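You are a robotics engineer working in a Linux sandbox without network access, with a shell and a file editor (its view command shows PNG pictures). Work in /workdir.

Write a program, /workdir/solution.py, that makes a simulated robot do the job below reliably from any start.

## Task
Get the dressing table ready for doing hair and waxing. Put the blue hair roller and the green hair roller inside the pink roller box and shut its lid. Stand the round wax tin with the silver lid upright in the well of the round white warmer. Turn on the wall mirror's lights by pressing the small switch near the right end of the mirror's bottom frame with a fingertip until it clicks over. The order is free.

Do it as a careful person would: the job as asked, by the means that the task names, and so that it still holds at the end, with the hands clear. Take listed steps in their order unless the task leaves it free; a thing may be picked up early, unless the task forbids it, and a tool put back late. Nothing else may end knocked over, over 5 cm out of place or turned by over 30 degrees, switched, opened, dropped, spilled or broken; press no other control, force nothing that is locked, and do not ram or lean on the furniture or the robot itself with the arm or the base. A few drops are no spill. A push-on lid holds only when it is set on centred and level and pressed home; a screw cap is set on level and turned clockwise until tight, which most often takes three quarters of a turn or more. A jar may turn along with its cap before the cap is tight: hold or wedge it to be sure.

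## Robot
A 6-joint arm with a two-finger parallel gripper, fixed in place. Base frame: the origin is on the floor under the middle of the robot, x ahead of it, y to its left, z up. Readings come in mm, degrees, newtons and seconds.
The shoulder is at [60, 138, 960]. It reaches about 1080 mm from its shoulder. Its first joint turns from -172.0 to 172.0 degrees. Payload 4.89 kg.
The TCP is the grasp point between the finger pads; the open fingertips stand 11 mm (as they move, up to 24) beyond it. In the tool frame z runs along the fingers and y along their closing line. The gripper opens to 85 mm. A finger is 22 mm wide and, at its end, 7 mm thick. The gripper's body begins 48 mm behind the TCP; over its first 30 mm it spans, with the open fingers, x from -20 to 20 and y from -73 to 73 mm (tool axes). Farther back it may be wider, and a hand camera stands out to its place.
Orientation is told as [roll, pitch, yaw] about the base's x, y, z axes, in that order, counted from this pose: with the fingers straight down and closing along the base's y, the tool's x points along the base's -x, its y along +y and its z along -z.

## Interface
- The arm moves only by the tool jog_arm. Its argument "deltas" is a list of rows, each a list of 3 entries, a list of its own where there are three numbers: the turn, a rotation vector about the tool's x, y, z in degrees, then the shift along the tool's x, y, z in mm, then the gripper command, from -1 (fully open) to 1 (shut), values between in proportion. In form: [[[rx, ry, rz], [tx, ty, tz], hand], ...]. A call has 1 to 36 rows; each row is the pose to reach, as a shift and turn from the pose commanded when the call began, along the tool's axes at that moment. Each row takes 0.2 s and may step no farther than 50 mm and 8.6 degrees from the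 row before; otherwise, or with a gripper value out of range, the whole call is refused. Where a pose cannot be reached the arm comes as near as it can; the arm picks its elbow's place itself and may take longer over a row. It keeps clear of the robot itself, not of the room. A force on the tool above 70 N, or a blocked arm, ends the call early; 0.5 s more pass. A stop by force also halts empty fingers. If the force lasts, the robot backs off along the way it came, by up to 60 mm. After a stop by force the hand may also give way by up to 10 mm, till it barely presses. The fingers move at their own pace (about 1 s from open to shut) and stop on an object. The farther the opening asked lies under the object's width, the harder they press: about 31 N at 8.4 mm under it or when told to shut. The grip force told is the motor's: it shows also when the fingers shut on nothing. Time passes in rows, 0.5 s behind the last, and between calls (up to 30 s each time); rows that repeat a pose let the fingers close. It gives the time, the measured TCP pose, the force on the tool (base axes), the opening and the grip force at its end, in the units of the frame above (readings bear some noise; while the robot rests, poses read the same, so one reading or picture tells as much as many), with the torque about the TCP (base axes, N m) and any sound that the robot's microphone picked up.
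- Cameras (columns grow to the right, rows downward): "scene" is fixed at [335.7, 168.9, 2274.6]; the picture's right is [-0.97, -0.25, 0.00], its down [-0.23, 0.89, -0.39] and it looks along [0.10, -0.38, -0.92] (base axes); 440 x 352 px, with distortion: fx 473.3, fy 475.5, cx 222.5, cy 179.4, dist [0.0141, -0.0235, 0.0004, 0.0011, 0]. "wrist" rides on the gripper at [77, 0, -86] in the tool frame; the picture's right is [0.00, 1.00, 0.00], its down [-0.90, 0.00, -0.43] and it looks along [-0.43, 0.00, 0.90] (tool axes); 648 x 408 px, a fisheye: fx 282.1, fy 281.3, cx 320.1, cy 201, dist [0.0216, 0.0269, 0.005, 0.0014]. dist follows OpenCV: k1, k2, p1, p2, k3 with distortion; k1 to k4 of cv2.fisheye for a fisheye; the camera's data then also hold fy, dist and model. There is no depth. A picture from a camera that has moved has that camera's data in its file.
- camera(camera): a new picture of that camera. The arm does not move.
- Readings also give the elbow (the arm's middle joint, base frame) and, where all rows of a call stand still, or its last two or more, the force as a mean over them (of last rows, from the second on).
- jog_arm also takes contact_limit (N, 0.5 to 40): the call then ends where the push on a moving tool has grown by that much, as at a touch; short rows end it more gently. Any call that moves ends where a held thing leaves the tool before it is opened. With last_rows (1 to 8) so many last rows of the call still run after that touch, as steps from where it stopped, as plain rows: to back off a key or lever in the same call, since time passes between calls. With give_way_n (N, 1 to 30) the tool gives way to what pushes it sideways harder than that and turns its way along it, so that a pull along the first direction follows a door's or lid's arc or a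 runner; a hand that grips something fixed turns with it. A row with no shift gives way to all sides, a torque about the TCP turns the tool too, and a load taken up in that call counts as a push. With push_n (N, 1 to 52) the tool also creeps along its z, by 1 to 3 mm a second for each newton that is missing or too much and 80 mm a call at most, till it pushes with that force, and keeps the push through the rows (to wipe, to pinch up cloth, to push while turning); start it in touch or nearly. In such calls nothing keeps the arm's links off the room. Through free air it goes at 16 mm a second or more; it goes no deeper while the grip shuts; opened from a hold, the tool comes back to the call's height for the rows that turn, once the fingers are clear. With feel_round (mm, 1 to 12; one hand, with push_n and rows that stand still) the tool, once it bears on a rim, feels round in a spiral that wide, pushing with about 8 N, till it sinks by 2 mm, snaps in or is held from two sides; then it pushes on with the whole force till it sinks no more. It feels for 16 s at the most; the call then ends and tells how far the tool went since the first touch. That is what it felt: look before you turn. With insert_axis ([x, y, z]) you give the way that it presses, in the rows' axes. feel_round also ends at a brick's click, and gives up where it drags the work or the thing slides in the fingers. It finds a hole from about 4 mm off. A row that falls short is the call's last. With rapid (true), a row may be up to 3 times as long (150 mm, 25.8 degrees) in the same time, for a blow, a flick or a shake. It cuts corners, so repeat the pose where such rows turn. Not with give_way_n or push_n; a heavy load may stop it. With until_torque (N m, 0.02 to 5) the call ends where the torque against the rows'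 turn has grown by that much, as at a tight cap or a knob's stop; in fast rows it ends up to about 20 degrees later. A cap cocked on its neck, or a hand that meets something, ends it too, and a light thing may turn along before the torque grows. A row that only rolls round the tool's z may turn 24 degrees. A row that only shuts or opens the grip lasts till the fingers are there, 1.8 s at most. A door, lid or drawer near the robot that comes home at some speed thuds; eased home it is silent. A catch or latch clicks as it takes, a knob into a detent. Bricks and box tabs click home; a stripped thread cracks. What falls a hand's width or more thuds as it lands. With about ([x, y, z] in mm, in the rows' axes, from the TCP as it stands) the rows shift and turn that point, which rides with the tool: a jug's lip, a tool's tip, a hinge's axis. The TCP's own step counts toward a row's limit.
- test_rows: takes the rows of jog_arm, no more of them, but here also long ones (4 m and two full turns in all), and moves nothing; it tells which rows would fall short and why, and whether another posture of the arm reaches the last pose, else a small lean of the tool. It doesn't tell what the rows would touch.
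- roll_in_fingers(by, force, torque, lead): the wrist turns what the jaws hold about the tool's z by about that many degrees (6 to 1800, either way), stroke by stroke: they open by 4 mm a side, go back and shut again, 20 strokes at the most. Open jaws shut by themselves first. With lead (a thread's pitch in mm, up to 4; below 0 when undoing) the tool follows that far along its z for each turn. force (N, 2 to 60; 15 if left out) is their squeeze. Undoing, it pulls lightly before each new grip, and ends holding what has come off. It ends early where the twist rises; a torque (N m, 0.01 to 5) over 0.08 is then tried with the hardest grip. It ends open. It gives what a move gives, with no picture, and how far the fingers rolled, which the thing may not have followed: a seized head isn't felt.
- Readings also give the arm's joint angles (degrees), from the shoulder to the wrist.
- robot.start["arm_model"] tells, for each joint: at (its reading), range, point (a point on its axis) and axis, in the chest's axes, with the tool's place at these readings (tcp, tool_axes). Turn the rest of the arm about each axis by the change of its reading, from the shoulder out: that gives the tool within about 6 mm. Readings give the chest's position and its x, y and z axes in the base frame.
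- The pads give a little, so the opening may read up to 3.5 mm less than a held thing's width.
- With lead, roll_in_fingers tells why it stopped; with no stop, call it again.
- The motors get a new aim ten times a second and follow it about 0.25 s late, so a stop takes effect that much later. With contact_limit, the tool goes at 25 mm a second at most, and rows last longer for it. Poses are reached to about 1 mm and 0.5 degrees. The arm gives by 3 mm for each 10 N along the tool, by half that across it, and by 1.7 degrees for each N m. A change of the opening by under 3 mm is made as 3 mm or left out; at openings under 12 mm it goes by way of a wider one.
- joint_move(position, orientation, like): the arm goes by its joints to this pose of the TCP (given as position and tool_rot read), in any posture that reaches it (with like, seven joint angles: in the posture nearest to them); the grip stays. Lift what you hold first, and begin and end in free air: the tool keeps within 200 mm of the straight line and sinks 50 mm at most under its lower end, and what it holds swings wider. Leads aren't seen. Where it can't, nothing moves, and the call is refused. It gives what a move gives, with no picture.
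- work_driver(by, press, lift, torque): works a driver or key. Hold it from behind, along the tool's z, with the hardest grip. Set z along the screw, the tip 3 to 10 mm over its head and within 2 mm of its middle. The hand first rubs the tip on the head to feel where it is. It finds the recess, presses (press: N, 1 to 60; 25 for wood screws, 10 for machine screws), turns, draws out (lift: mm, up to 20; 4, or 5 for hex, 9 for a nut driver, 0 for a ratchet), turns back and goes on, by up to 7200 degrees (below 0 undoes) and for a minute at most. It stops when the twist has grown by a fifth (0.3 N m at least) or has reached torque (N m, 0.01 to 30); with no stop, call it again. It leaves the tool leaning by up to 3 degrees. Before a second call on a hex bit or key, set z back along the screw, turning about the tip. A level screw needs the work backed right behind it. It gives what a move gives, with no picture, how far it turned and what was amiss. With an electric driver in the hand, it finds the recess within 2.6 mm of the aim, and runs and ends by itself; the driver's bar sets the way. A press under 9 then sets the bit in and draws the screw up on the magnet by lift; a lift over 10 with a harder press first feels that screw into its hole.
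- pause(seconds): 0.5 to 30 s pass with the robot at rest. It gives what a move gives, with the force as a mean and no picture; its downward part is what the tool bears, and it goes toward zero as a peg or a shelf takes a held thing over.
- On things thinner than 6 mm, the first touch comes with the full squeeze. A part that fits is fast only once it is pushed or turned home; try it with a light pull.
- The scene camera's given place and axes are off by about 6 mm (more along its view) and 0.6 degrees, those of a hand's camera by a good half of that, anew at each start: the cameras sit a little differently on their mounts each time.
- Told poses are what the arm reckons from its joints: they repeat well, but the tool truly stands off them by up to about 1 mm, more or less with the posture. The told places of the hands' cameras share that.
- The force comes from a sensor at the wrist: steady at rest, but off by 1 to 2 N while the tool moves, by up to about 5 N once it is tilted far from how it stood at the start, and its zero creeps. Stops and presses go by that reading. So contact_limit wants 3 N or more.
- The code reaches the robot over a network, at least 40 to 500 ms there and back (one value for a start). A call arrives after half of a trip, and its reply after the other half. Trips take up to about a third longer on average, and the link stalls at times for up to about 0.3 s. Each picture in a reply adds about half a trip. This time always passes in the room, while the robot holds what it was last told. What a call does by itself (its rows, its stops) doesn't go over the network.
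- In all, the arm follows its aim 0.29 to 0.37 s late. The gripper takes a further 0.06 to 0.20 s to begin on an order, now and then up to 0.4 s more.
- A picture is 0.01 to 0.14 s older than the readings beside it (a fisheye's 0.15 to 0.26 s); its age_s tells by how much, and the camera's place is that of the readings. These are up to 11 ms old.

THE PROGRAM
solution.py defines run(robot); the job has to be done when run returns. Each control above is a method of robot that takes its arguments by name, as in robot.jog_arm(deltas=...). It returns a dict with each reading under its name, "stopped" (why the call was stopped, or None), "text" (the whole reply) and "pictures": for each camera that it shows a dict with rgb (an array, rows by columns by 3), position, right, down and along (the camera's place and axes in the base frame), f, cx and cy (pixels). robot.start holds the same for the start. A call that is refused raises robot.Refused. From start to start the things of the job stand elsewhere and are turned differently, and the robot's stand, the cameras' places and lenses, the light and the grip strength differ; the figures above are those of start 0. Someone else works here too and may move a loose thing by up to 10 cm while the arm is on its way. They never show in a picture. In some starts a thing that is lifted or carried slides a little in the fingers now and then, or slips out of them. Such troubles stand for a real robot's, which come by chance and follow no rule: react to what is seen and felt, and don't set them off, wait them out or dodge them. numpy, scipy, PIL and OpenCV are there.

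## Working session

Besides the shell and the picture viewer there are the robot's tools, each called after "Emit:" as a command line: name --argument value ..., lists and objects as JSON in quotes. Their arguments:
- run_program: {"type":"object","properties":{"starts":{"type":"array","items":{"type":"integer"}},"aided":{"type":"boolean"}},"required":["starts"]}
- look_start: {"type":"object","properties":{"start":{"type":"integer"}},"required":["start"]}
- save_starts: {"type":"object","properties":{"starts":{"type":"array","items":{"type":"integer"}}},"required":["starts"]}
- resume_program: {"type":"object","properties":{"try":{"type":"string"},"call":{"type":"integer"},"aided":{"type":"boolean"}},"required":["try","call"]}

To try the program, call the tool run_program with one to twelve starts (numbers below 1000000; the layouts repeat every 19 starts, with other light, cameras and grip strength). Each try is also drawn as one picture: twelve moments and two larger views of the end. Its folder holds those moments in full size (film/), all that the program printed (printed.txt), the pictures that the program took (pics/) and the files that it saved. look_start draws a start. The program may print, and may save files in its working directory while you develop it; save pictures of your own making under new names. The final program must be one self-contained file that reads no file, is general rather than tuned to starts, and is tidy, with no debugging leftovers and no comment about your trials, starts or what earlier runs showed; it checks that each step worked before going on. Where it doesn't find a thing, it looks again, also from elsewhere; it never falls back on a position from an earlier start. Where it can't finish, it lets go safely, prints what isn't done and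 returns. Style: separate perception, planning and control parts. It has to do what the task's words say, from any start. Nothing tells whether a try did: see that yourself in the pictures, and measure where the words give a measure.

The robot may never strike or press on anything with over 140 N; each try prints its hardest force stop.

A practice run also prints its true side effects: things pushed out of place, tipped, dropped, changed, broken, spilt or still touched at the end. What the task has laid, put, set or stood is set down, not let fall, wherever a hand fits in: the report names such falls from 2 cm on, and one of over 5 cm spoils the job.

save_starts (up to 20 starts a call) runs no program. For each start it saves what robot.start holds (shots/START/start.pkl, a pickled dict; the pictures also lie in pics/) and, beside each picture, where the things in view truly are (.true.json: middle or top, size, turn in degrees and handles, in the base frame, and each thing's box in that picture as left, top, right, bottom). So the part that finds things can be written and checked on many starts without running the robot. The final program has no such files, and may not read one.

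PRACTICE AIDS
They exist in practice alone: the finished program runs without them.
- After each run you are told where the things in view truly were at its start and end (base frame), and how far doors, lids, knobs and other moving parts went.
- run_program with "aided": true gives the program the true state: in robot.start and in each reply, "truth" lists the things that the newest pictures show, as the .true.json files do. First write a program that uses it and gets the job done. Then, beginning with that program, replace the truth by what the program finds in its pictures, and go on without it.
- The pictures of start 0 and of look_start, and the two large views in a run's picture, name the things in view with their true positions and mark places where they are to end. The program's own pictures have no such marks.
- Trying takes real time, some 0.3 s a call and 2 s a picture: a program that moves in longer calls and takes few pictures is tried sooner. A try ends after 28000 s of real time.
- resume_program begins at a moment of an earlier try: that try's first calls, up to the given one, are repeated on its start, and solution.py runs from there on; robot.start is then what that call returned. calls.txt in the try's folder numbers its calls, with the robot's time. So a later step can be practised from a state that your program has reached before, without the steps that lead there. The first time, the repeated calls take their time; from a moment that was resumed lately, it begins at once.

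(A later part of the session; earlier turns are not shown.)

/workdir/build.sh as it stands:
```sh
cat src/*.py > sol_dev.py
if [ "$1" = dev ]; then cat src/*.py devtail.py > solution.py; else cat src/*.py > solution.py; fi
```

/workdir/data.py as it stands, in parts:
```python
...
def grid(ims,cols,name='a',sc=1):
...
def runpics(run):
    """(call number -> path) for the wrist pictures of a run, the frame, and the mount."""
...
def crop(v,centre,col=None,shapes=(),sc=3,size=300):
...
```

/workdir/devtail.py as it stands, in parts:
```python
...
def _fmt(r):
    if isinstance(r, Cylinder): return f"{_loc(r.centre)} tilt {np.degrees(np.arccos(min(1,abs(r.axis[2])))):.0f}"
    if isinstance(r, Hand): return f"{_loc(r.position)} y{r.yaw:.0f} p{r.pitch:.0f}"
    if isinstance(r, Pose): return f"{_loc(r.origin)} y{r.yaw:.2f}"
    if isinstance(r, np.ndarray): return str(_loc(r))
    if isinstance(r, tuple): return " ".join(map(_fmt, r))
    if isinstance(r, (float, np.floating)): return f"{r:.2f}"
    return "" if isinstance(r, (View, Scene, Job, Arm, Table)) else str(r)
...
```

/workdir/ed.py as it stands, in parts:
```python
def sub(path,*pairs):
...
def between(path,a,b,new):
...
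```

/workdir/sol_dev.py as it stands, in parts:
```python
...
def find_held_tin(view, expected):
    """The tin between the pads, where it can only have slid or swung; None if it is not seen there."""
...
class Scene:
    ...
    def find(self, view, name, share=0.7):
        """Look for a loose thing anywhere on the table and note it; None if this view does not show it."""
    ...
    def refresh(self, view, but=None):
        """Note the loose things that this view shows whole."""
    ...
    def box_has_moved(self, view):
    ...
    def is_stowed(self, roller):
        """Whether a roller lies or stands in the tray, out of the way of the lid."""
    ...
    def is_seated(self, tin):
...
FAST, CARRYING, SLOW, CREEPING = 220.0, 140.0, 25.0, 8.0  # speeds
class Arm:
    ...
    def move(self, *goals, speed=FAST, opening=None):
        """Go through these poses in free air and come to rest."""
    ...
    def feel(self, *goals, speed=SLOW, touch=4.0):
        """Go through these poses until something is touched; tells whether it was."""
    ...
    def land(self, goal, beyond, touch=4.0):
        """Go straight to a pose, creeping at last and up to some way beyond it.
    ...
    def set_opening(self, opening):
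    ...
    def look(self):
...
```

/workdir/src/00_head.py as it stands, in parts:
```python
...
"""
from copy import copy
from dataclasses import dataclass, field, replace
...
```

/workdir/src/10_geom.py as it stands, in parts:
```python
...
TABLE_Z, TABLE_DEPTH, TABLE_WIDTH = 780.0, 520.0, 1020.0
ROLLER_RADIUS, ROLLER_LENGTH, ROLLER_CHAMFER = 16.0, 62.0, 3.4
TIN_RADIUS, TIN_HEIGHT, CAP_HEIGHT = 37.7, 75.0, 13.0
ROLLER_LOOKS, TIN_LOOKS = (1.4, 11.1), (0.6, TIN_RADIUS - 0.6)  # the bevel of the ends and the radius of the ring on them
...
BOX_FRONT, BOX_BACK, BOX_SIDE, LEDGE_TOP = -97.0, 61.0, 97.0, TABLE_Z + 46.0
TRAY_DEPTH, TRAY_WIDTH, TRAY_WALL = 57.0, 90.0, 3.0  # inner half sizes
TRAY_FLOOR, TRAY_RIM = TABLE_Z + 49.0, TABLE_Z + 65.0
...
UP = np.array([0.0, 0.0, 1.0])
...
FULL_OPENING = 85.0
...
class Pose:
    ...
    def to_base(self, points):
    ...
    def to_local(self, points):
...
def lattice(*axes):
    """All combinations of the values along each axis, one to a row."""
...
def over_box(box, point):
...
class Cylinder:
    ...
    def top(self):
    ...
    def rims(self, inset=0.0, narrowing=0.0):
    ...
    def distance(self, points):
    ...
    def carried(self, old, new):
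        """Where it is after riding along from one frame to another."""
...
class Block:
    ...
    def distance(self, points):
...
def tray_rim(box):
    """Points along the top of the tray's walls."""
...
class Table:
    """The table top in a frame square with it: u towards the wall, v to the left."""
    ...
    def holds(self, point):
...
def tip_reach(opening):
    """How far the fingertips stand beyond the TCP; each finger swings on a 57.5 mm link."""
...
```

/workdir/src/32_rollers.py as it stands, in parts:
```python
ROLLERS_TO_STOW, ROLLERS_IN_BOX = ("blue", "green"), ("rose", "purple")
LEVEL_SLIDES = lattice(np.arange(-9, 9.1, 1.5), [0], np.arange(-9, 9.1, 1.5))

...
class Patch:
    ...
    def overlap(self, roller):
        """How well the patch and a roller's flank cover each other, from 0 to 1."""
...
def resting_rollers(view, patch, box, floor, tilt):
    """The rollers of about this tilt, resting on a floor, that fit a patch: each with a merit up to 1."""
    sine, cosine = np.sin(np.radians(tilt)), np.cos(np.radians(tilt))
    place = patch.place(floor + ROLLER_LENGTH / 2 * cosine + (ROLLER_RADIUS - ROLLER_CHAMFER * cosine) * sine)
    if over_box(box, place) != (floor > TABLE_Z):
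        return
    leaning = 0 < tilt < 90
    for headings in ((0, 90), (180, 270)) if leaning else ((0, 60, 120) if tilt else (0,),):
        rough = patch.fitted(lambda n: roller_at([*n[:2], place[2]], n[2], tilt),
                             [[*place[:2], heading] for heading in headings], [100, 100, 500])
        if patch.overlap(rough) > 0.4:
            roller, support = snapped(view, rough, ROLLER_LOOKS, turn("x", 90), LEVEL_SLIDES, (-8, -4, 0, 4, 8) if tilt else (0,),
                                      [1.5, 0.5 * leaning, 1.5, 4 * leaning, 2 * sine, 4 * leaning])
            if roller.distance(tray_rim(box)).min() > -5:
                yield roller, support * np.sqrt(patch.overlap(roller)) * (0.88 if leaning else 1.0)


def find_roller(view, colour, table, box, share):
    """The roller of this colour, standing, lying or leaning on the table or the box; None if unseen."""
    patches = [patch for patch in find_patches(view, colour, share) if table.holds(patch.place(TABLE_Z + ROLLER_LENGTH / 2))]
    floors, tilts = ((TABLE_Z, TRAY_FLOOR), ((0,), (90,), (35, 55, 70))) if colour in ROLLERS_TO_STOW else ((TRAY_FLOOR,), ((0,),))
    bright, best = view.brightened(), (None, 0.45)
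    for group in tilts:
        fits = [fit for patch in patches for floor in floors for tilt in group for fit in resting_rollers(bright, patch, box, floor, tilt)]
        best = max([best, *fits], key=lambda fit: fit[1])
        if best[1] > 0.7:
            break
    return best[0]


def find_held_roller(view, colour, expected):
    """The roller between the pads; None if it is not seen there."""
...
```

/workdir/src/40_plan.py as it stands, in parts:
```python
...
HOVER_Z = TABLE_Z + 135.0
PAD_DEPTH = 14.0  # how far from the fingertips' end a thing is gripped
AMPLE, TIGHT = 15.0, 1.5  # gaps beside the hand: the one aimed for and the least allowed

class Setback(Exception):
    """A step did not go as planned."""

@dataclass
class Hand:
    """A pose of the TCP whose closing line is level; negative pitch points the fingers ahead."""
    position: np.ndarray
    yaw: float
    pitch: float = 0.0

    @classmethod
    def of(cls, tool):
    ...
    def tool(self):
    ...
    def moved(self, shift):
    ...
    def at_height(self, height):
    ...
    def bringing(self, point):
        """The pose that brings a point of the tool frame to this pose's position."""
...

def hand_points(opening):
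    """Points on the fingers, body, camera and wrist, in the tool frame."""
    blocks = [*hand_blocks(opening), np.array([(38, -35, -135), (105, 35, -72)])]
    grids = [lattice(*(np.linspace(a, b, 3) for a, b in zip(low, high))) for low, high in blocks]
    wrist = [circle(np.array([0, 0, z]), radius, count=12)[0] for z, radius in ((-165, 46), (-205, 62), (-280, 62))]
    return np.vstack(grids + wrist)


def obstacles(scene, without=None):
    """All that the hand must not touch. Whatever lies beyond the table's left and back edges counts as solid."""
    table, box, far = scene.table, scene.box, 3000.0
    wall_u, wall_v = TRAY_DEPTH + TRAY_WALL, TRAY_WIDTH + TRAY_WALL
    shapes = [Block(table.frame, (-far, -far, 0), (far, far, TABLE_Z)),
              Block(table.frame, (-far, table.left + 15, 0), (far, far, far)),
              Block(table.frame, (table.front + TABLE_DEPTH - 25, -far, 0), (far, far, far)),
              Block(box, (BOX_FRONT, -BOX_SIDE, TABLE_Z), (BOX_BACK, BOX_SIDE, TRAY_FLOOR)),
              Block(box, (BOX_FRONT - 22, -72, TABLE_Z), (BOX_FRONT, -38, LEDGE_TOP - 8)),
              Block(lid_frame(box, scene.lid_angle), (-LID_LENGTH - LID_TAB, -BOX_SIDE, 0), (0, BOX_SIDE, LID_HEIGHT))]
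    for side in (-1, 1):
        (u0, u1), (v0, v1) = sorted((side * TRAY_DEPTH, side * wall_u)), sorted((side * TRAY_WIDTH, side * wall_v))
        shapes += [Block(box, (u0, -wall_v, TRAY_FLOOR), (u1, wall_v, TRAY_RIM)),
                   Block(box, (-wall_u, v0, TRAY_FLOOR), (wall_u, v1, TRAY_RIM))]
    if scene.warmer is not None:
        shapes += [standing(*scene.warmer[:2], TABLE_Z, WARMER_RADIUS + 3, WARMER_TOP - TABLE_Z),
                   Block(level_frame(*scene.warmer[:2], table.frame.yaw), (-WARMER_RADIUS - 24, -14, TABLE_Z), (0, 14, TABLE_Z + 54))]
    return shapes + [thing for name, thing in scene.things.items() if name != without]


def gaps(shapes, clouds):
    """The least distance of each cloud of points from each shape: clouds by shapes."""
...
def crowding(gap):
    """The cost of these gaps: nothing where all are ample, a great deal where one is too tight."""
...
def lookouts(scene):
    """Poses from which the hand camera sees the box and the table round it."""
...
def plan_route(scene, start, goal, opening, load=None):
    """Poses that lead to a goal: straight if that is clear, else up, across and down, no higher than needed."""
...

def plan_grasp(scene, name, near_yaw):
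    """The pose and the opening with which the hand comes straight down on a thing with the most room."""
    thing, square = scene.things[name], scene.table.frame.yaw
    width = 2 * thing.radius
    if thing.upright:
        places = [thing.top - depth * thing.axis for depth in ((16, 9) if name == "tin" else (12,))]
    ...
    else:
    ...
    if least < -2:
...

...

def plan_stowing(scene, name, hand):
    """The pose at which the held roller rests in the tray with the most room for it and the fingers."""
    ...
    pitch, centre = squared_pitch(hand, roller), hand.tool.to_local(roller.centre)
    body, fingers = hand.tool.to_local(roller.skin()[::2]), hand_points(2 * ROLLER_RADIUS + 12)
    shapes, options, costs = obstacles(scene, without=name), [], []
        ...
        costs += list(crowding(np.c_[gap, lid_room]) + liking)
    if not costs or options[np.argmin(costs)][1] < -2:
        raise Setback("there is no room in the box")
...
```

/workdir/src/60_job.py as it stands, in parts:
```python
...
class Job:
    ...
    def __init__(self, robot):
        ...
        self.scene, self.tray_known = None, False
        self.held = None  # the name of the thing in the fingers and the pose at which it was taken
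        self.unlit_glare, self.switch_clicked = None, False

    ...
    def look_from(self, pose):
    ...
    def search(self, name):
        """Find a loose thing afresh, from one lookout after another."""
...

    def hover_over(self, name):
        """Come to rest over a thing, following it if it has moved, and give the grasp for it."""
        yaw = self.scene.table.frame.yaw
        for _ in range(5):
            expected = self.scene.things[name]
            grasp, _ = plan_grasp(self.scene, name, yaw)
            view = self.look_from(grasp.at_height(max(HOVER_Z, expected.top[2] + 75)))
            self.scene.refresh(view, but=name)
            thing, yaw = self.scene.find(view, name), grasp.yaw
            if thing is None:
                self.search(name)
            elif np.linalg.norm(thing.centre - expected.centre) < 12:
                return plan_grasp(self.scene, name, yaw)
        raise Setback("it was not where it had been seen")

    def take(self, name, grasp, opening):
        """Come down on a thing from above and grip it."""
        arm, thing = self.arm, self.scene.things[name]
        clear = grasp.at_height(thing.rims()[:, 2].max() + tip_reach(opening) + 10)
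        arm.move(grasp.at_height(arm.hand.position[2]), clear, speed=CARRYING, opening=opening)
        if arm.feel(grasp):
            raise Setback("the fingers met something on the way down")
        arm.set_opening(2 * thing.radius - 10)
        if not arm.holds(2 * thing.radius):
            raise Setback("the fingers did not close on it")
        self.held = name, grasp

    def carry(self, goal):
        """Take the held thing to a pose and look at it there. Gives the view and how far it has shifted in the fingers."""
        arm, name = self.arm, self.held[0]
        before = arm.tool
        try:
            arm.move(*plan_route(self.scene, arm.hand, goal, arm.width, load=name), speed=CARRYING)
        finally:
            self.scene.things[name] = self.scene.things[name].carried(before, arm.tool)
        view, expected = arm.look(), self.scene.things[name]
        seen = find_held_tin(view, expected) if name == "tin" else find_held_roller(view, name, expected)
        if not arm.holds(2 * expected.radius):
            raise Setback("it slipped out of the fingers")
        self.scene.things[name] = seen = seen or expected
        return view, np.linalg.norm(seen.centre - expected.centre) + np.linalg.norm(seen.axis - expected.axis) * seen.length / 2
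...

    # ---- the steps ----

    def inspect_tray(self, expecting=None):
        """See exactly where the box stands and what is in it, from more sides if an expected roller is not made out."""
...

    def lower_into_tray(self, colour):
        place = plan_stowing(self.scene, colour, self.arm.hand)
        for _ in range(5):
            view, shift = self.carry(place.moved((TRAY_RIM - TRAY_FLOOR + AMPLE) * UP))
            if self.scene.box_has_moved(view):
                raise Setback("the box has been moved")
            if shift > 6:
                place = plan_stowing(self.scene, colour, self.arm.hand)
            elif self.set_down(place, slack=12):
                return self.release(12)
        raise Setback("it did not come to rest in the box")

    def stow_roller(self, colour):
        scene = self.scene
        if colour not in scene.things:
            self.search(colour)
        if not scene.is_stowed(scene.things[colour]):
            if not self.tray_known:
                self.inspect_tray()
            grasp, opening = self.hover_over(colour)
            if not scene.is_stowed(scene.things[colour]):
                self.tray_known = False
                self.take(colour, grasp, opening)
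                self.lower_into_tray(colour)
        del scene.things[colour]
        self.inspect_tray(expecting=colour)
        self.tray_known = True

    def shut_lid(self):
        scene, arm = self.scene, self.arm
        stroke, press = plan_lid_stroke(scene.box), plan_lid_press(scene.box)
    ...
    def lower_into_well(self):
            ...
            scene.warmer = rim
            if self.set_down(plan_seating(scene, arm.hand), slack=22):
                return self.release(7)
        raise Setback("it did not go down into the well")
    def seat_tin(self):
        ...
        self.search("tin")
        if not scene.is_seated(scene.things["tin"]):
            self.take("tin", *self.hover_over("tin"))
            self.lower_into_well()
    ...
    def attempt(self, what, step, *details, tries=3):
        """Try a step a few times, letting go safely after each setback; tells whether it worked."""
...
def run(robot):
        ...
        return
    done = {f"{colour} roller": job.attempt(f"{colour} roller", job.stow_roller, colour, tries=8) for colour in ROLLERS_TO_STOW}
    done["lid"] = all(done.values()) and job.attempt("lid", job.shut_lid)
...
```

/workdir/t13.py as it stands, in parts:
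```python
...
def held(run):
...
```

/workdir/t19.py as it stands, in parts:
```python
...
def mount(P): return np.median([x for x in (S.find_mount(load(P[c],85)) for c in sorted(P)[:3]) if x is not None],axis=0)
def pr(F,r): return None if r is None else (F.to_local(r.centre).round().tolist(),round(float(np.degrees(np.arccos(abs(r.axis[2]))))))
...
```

```bash
cd /workdir; cat > e1.py <<'E'
from ed import *
# geometry: floors
between('10_geom.py','@dataclass\nclass Cylinder','@dataclass\nclass Cylinder','''def floor_under(box, point):
    """The height of the table, the box's ledge or its tray, whichever lies under a point."""
    return TABLE_Z if not over_box(box, point) else LEDGE_TOP if box.to_local(point)[0] < -TRAY_DEPTH else TRAY_FLOOR


''')
sub('32_rollers.py','    if over_box(box, place) != (floor > TABLE_Z):','    if floor_under(box, place) != floor:',
'[1.5, 0.5 * leaning, 1.5, 4 * leaning','[1.5, 0.8 * sine, 1.5, 4 * leaning',
'''            if roller.distance(tray_rim(box)).min() > -5:
                yield roller, support * np.sqrt(patch.overlap(roller)) * (0.88 if leaning else 1.0)
''','''            to_rim = roller.distance(tray_rim(box)).min()
            likelihood = 0.0 if to_rim < -5 else 1.0 if not leaning else 0.9 if to_rim < 5 else 0.7
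            if DBG: print("   ",floor,tilt,box.to_local(roller.centre).round(),round(np.degrees(np.arccos(abs(roller.axis[2])))),round(support,2),round(patch.overlap(roller),2),likelihood)
            yield roller, support * np.sqrt(patch.overlap(roller)) * likelihood
''',
'''    floors, tilts = ((TABLE_Z, TRAY_FLOOR), ((0,), (90,), (35, 55, 70))) if colour in ROLLERS_TO_STOW else ((TRAY_FLOOR,), ((0,),))
''','''    floors = (TABLE_Z, LEDGE_TOP, TRAY_FLOOR) if colour in ROLLERS_TO_STOW else (TRAY_FLOOR,)
    tilts = ((0,), (90,), (35, 55, 70)) if colour in ROLLERS_TO_STOW else ((0,),)
''','ROLLERS_TO_STOW, ROLLERS_IN_BOX =','DBG=0\nROLLERS_TO_STOW, ROLLERS_IN_BOX =')
sub('40_plan.py','''    wrist = [circle''','''    half = np.linspace(0, 9, 4) + opening / 2
    tips = lattice(np.linspace(-11, 11, 7), np.r_[half, -half], [tip_reach(opening)])
    wrist = [circle''','np.vstack(grids + wrist)','np.vstack([*grids, tips, *wrist])',
'''    wall_u, wall_v = TRAY_DEPTH + TRAY_WALL, TRAY_WIDTH + TRAY_WALL
''','''    wall_u, wall_v = TRAY_DEPTH + TRAY_WALL + 1, TRAY_WIDTH + TRAY_WALL + 1
''','def hand_points(','''@dataclass
class Grasp:
    hand: Hand
    width: float  # of the thing between the pads
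    opening: float  # on the way down to it


def hand_points(''')
between('40_plan.py','def plan_grasp','def plan_stowing','''def grips(thing, square):
    """Ways to grip a thing: the place, the hand's yaw, the width there, and a cost for the less sure ways."""
    if thing.upright:
        depths = (16, 9) if thing.radius > ROLLER_RADIUS else (12,)
        return [(thing.top - depth * thing.axis, yaw, 2 * thing.radius, 30 * (depths[0] - depth))
                for depth in depths for yaw in square + np.arange(-100, 101, 10)]
    heading, middle = np.degrees(np.arctan2(thing.axis[1], thing.axis[0])), thing.centre + 3 * UP
    ways = [(middle + along * thing.axis, yaw, 2 * thing.radius, 1.5 * abs(along))
            for along in (0, -10, 10, -19, 19) for yaw in heading + 180 * np.arange(-2, 3)]
    if abs(thing.axis[2]) < 0.2:
        ways += [(middle, yaw, thing.length, 80) for yaw in heading + 90 + 180 * np.arange(-2, 2)]
    return [way for way in ways if abs(way[1] - square) <= 125]


def plan_grasp(scene, name, near_yaw):
    """The grasp with which the hand comes straight down on a thing with the most room."""
    pitches, plays = ((0,), (24,)) if name == "tin" else ((0, -12, 12, -22, 22), (24, 12))
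    grasps, likings = [], []
    for place, yaw, width, doubt in grips(scene.things[name], scene.table.frame.yaw):
        for pitch, play in lattice(pitches, plays):
            hand = Hand(place, yaw, pitch).bringing([0, 0, tip_reach(width) - PAD_DEPTH])
            grasps.append(Grasp(hand, width, min(width + play, FULL_OPENING)))
            likings.append(doubt + 0.1 * abs(yaw - near_yaw) + 1.2 * abs(pitch) + 6 * (plays[0] - play))
    points = {opening: hand_points(opening) for opening in {grasp.opening for grasp in grasps}}
    clouds = np.array([grasp.hand.tool.to_base(points[grasp.opening]) for grasp in grasps])
    gap = np.min([gaps(obstacles(scene, without=name), clouds + rise * UP) for rise in (0, 18, 45)], axis=0)
    best = np.argmin(crowding(gap) + likings)
    if gap[best].min() < 0.3:
        raise Setback("there is no room for the fingers")
    return grasps[best]


def squared_pitch(hand, thing):
    """The pitch nearest to straight down at which a held thing stands upright or lies level."""
    across, between_pads, along = thing.axis @ hand.tool.axes
    return 0.0 if abs(between_pads) > 0.7 else (45 - np.degrees(np.arctan2(across, along))) % 90 - 45


''')
sub('40_plan.py','def plan_stowing(scene, name, hand):','def plan_stowing(scene, name, hand, opening):','hand_points(2 * ROLLER_RADIUS + 12)','hand_points(opening)',
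'options[np.argmin(costs)][1] < -2','options[np.argmin(costs)][1] < 0.3')
between('60_job.py','    def hover_over','    # ---- the steps','''    def hover_over(self, name):
        """Come to rest over a thing, following it if it has moved, and give the grasp for it."""
        yaw = self.scene.table.frame.yaw
        for _ in range(5):
            expected = self.scene.things[name]
            over = plan_grasp(self.scene, name, yaw).hand.at_height(max(HOVER_Z, expected.top[2] + 75))
            view = self.look_from(over)
            self.scene.refresh(view, but=name)
            thing, yaw = self.scene.find(view, name), over.yaw
            if thing is None:
                self.search(name)
            elif np.linalg.norm(thing.centre - expected.centre) < 12:
                return plan_grasp(self.scene, name, yaw)
        raise Setback("it was not where it had been seen")

    def take(self, name, grasp):
        """Come down on a thing from above, grip it, and feel its weight just off the ground."""
        arm = self.arm
        clear = grasp.hand.at_height(self.scene.things[name].rims()[:, 2].max() + tip_reach(grasp.opening) + 10)
        arm.move(grasp.hand.at_height(arm.hand.position[2]), clear, speed=CARRYING, opening=grasp.opening)
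        unloaded = arm.force
        if arm.feel(grasp.hand):
            raise Setback("the fingers met something on the way down")
        arm.set_opening(grasp.width - 10)
        if not arm.holds(grasp.width):
            raise Setback("the fingers did not close on it")
        self.held = name, grasp
        self.move_held(arm.hand.moved(6 * UP), speed=SLOW)
        load = arm.force - unloaded + (TIN_WEIGHT if name == "tin" else 0) * UP
        if abs(load[2]) > 2 or np.linalg.norm(load) > 4:
            raise Setback("it does not hang freely and whole in the fingers")

    def move_held(self, *goals, speed):
        name, before = self.held[0], self.arm.tool
        try:
            self.arm.move(*goals, speed=speed)
        finally:
            self.scene.things[name] = self.scene.things[name].carried(before, self.arm.tool)
        if not self.arm.holds(self.held[1].width):
            raise Setback("it slipped out of the fingers")

    def carry(self, goal):
        """Take the held thing to a pose and look at it there. Gives the view and how far it has shifted in the fingers."""
        arm, name = self.arm, self.held[0]
        self.move_held(*plan_route(self.scene, arm.hand, goal, arm.width, load=name), speed=CARRYING)
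        view, expected = arm.look(), self.scene.things[name]
        seen = find_held_tin(view, expected) if name == "tin" else find_held_roller(view, name, expected)
        self.scene.things[name] = seen = seen or expected
        return view, np.linalg.norm(seen.centre - expected.centre) + np.linalg.norm(seen.axis - expected.axis) * seen.length / 2

    def set_down(self, goal, slack):
        """Lower the held thing until it rests and let go. False, and lifted again, if it stops more than a slack too high."""
        arm, (name, grasp) = self.arm, self.held
        above = goal.at_height(arm.hand.position[2])
        self.move_held(above, speed=CARRYING)
        short = arm.land(goal, beyond=8)
        self.scene.things[name] = self.scene.things[name].carried(above.tool, arm.tool)
        if short is None or short > slack or not arm.holds(grasp.width):
            self.move_held(above, speed=2 * SLOW)
            return False
        self.release(7 if name == "tin" else RELEASE_PLAY)
        return True

    def release(self, play):
        """Open the fingers by this much and draw them up off the thing."""
        arm = self.arm
        arm.set_opening(min(arm.width + play, FULL_OPENING))
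        self.held = None
        arm.move(arm.hand.moved(45 * UP), speed=3 * SLOW)

    def put_back(self):
        """Lower the held thing to where it came from or, failing that, straight down."""
        arm, (name, grasp) = self.arm, self.held
        if arm.holds(grasp.width) and np.linalg.norm(arm.hand.position - grasp.hand.position) > 15:
            with suppress(Setback):
                self.carry(grasp.hand.moved(30 * UP))
        if arm.holds(grasp.width):
            with suppress(Setback):
                arm.land(arm.hand.at_height(min(grasp.hand.position[2], arm.hand.position[2] - 2)), beyond=60)
        if not arm.holds(grasp.width):
            self.fallen.add(name)
        del self.scene.things[name]
        self.held = None

    def let_go(self):
        """After a setback: put down what is held and draw the hand clear."""
        arm = self.arm
        if self.held is not None:
            self.put_back()
        if arm.hand.pitch < -45:
            arm.move(arm.hand.moved(-50 * arm.tool.axes[:, 2]), speed=3 * SLOW)
        elif arm.hand.position[2] < HOVER_Z + 80:
            self.release(RELEASE_PLAY)

    def has_fallen(self, name):
        """Tells, once, that a thing slipped: even if it fell into its place, it is then set down there properly."""
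        fell = name in self.fallen
        self.fallen.discard(name)
        return fell

''')
between('60_job.py','    def lower_into_tray','    def shut_lid','''    def lower_into_tray(self, colour):
        scene, arm = self.scene, self.arm
        place = plan_stowing(scene, colour, arm.hand, arm.width + RELEASE_PLAY)
        for _ in range(5):
            view, shift = self.carry(place.moved((TRAY_RIM - TRAY_FLOOR + AMPLE) * UP))
            if scene.box_has_moved(view):
                raise Setback("the box has been moved")
            if shift > 6:
                place = plan_stowing(scene, colour, arm.hand, arm.width + RELEASE_PLAY)
            elif self.set_down(place, slack=12):
                return
        raise Setback("it did not come to rest in the box")

    def stow_roller(self, colour):
        scene, fell = self.scene, self.has_fallen(colour)
        if colour not in scene.things:
            self.search(colour)
        if fell or not scene.is_stowed(scene.things[colour]):
            if not self.tray_known:
                self.inspect_tray()
            self.tray_known = False
            grasp = self.hover_over(colour)
            if fell or not scene.is_stowed(scene.things[colour]):
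                self.take(colour, grasp)
                self.lower_into_tray(colour)
        del scene.things[colour]
        self.inspect_tray(expecting=colour)
        self.tray_known = True

''')
sub('60_job.py','''slack=22):
                return self.release(7)''','''slack=22):
                return''','''        if not scene.is_seated(scene.things["tin"]):
            self.take("tin", *self.hover_over("tin"))''','''        if self.has_fallen("tin") or not scene.is_seated(scene.things["tin"]):
            self.take("tin", self.hover_over("tin"))''',
'''        self.held = None  # the name of the thing in the fingers and the pose at which it was taken
''','''        self.held, self.fallen = None, set()  # the name and the grasp of the thing in the fingers; things that slipped
''')
between('60_job.py','    done = {f"{colour}',None,'''    rollers = {f"{colour} roller": (job.stow_roller, colour) for colour in ROLLERS_TO_STOW}
    left = {**rollers, "lid": (job.shut_lid,), "wax tin": (job.seat_tin,), "mirror lights": (job.light_mirror,)}
    # A step that fails comes up again after the others, which may have made room for it.
    for _ in range(4):
        for what, step in list(left.items()):
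            if not (what == "lid" and rollers.keys() & left.keys()) and job.attempt(what, *step):
                del left[what]
    job.attempt("withdrawing", job.travel, lookouts(job.scene)[0])
    print("Not done: " + ", ".join(left) + "." if left else "All done.")
''')
sub('00_head.py','from copy import copy','from contextlib import suppress\nfrom copy import copy')
sub('10_geom.py','TIN_RADIUS, TIN_HEIGHT, CAP_HEIGHT = 37.7, 75.0, 13.0','TIN_RADIUS, TIN_HEIGHT, TIN_WEIGHT = 37.7, 75.0, 3.0')
sub('40_plan.py','AMPLE, TIGHT =','RELEASE_PLAY = 12.0  # how much the fingers open to let go\nAMPLE, TIGHT =')
E
python e1.py; sed -i 's/    if isinstance(r, Hand): return/    if isinstance(r, Grasp): return f"{_fmt(r.hand)} w{r.width:.0f} o{r.opening:.0f}"\n&/' devtail.py; sh build.sh dev; cat t9.py; cat > t24.py <<'E'
from t19 import *
S.DBG=1; ims=[]
for run,col,cs,at in (('013_start17','green',(46,55,57),[-88,30,841]),('013_start13','blue',(19,),[-233,13,796])):
    P,F,m=runpics(run); m=mount(P); T=S.Table(F,-317,127)
    for c in cs:
        v=load(P[c],85,m); t=time.time(); r=S.find_roller(v,col,T,F,0.7); print(c,pr(F,r),round(time.time()-t,1))
        ims.append(crop(v,F.to_base(at),col,[r] if r else [],sc=1.8,size=350))
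grid(ims,4)
E
python t24.py
```

```text
from data import *
import time
np.set_printoptions(precision=0,suppress=True,linewidth=170)
for s,F,sc,w,th in starts(list(range(19))):
    scene=S.Scene(S.Table(F,-317,127),F,warmer=F.to_base([13,-210,865]))
    scene.things={'tin':S.standing(*F.to_base([-207,-130,0])[:2],780,37.7,75),'pink':S.roller_at(F.to_base([23,0,860])),'purple':S.roller_at(F.to_base([23,60,860]))}
    for c,t in zip(('blue','green'),[t for t in th if t['name']=='hair roller']): scene.things[c]=S.roller_at(t['centre'])
    out=[];t0=time.time()
    for c in ('blue','green'):
        g,o=S.plan_grasp(scene,c,F.yaw); p=S.plan_stowing(scene,c,g); r=S.plan_route(scene,g,p.moved(31*S.UP),32,c)
        out.append(f"{F.to_local(g.position)} y{g.yaw-F.yaw:.0f} p{g.pitch:.0f} o{o:.0f} -> {F.to_local(p.position)} y{p.yaw-F.yaw:.0f} p{p.pitch:.0f} h{r[0].position[2]:.0f}")
        scene.things[c]=scene.things[c].carried(g.tool,p.tool); assert scene.is_stowed(scene.things[c]) and scene.things[c].upright
    g,o=S.plan_grasp(scene,'tin',F.yaw); p=S.plan_seating(scene,g)
    print(s,*out,F.to_local(g.position),F.to_local(p.position),round(time.time()-t0,1))
    826.0 0 [-85.  25. 857.] 0 0.52 0.65 1.0
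    826.0 90 [-87.  30. 841.] 90 0.77 0.84 1.0
46 ([-87.0, 30.0, 841.0], 90) 0.4
    826.0 0 [-84.  30. 857.] 0 0.44 0.53 1.0
    826.0 90 [-87.  32. 840.] 90 0.79 0.83 1.0
55 ([-87.0, 32.0, 840.0], 90) 0.4
    826.0 0 [-87.  32. 857.] 0 0.43 0.55 1.0
    826.0 90 [-87.  30. 841.] 90 0.8 0.84 1.0
57 ([-87.0, 30.0, 841.0], 90) 0.4
    780.0 0 [-236.    6.  811.] 0 0.43 0.63 1.0
    780.0 90 [-234.   12.  794.] 90 0.53 0.83 1.0
    780.0 35 [-244.    5.  813.] 34 0.63 0.7 0.7
    780.0 35 [-241.    1.  813.] 36 0.57 0.61 0.7
    780.0 55 [-235.    8.  809.] 54 0.6 0.73 0.7
    780.0 55 [-237.    7.  809.] 56 0.61 0.83 0.7
    780.0 70 [-234.    8.  804.] 60 0.65 0.78 0.7
    780.0 70 [-235.    9.  803.] 70 0.65 0.81 0.7
19 ([-234.0, 12.0, 794.0], 90) 1.9
```

View /workdir/v/a.png

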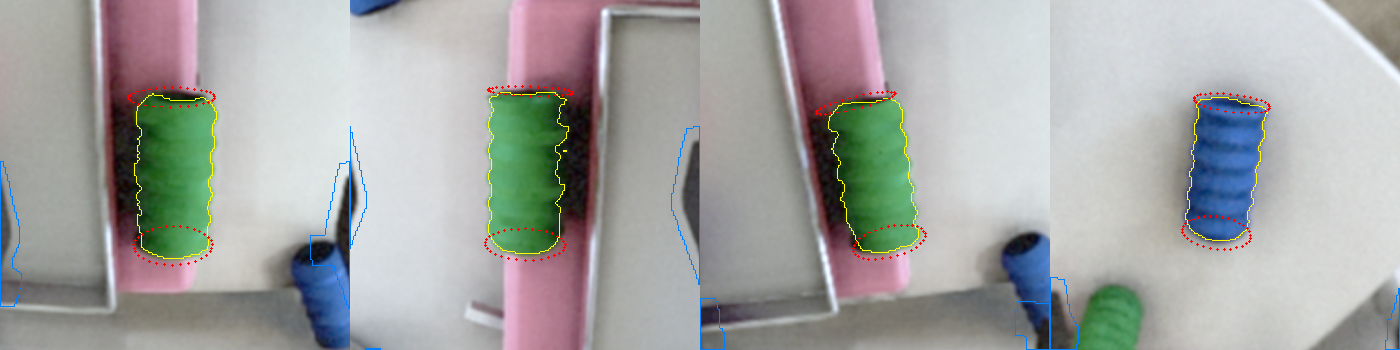

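```bash
cd /workdir && ls && wc -l src/*.py && cat build.sh sab.sh sabotage.py devtail.py
```

```text
__pycache__
build.sh
data.py
dev.py
devtail.py
e1.py
ed.py
lib0.py
m1.py
mont.py
mounts.pkl
moved.py
pics
runs
sab.sh
sabotage.py
sheet.py
shots
sol_dev.py
solution.py
src
start0
summ.py
t1.py
t10.py
t11.py
t12.py
t13.py
t14.py
t15.py
t16.py
t17.py
t18.py
t19.py
t2.py
t20.py
t21.py
t22.py
t23.py
t24.py
t3.py
t4.py
t5.py
t6.py
t7.py
t8.py
t9.py
tinfeat.pkl
v
   15 src/00_head.py
  209 src/10_geom.py
  270 src/20_view.py
  163 src/30_find.py
  107 src/32_rollers.py
   56 src/34_mirror.py
   70 src/36_scene.py
  244 src/40_plan.py
   88 src/50_control.py
  326 src/60_job.py
 1548 total
cat src/*.py > sol_dev.py
if [ "$1" = dev ]; then cat src/*.py devtail.py > solution.py; else cat src/*.py > solution.py; fi
sh build.sh dev; echo "$1" >> solution.py; cat sabotage.py >> solution.py

# ---- development only: lets the held thing fall part way through a carry ----
import random as _random
_S = {"left": DROPS, "rng": None}
_jog = _Robot.jog_arm
def _sab(s, **k):
    j = _J["job"]
    if _S["rng"] is None: _S["rng"] = _random.Random(int(abs(s.start["joint angles"][1] * 1000 + s.start["position"][0] * 10)) + SEED)
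    name = j.held and j.held[0]
    import inspect
    if name and _S["left"].get(name) and any(f.function == "carry" for f in inspect.stack()[:6]) and len(k["deltas"]) > 6:
        _S["left"][name] -= 1
        rows = k["deltas"]; lo, hi = WHEN[name]; n = max(1, int((len(rows) - 2) * _S["rng"].uniform(lo, hi)))
        g = 1 - 2 * min(85, j.arm.width + 14) / 85
        new = rows[:n] + [[r[0], r[1], g] for r in rows[n:n + 3]]
        x = dict(_jog(s, deltas=new)); _p("   DROPPED", name, "row", n, "of", len(rows), _loc(x["position"]))
        x = dict(_jog(s, deltas=[[[0, 0, 0], [0, 0, 0], rows[0][2]]] * 4))
        x["stopped"] = "the held thing left the tool"
        return x
    return _jog(s, **k)
_Robot.jog_arm = _sab


# ---- development logging (not part of the final program) ----
import time as _time
_L = open("log.txt", "w"); _J = {}
def _p(*a):
    print(f"[{_J.get('clock',0):5.1f} c{_J.get('n',0)}]", *a, file=_L, flush=True)
def _loc(p):
    j = _J.get("job"); F = _J.get("F") or (j.scene.table.frame if j and j.scene else None)
    return (F.to_local(p) if F else np.asarray(p)).round(1).tolist()
def _fmt(r):
    if isinstance(r, Cylinder): return f"{_loc(r.centre)} tilt {np.degrees(np.arccos(min(1,abs(r.axis[2])))):.0f}"
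    if isinstance(r, Grasp): return f"{_fmt(r.hand)} w{r.width:.0f} o{r.opening:.0f}"
    if isinstance(r, Hand): return f"{_loc(r.position)} y{r.yaw:.0f} p{r.pitch:.0f}"
    if isinstance(r, Pose): return f"{_loc(r.origin)} y{r.yaw:.2f}"
    if isinstance(r, np.ndarray): return str(_loc(r))
    if isinstance(r, tuple): return " ".join(map(_fmt, r))
    if isinstance(r, (float, np.floating)): return f"{r:.2f}"
    return "" if isinstance(r, (View, Scene, Job, Arm, Table)) else str(r)
def _wrap(owner, name, args=True):
    f = owner[name] if isinstance(owner, dict) else getattr(owner, name)
    def g(*a, **k):
        t = _time.process_time(); r = f(*a, **k); t = _time.process_time() - t
        _p(name, *[x for x in a if isinstance(x, str)], "->", _fmt(r), f"({t:.1f}s)" if t > .3 else ""); return r
    owner.__setitem__(name, g) if isinstance(owner, dict) else setattr(owner, name, g)
for _n in "find_held_roller find_held_tin fit_warmer fit_box find_mirror find_switch glare lid_cover plan_grasp plan_stowing plan_seating".split(): _wrap(globals(), _n)
_wrap(Scene, "find"); _wrap(Arm, "land")
class _Robot:
    def __init__(s, r): s.r, s.start, s.Refused, s.seen = r, r.start, r.Refused, {}; s.truth(r.start)
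    def truth(s, x):
        for t in x.get("truth") or []:
            if t["name"] == "roller box" and "F" not in _J: _J["F"] = level_frame(t["top"][0], t["top"][1], t["yaw"] + 90)
        out = []
        for t in x.get("truth") or []:
            if t["name"] in ("hair roller", "honey wax tin", "honey wax tin lid", "hot roller box", "wax warmer"):
                key = (t["name"], *t["centre"], t.get("tilt"))
                if key not in s.seen: s.seen[key] = 1; out.append(f"{t['name'][-6:]} {[round(c) for c in _loc(t['centre'])]} t{t.get('tilt')}")
        if out: _p("   TRUE", "; ".join(out))
    def jog_arm(s, **k):
        x = s.r.jog_arm(**k); _J["clock"] = x["clock"]; _J["n"] = _J.get("n", 0) + 1
        heard = x["text"].split("heard:")[1].split("\n")[0][:60] if "heard:" in x["text"] else ""
        stop = "" if not x["stopped"] else "touch" if "as was asked" in x["stopped"] else x["stopped"]
        if stop or heard or abs(x["grip_force"]) > 3: _p("   jog", _loc(x["position"]), "w", x["grip_width"], x["grip_force"], "F", x["ft_force"], stop, heard)
        return x
    def camera(s, **k):
        x = s.r.camera(**k); _J["n"] = _J.get("n", 0) + 1; s.truth(x); return x
    def __getattr__(s, n): return getattr(s.r, n)
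_init, _run = Job.__init__, run
def _i(s, r): _J["job"] = s; _init(s, r)
Job.__init__ = _i
def run(robot): _run(_Robot(robot))
```

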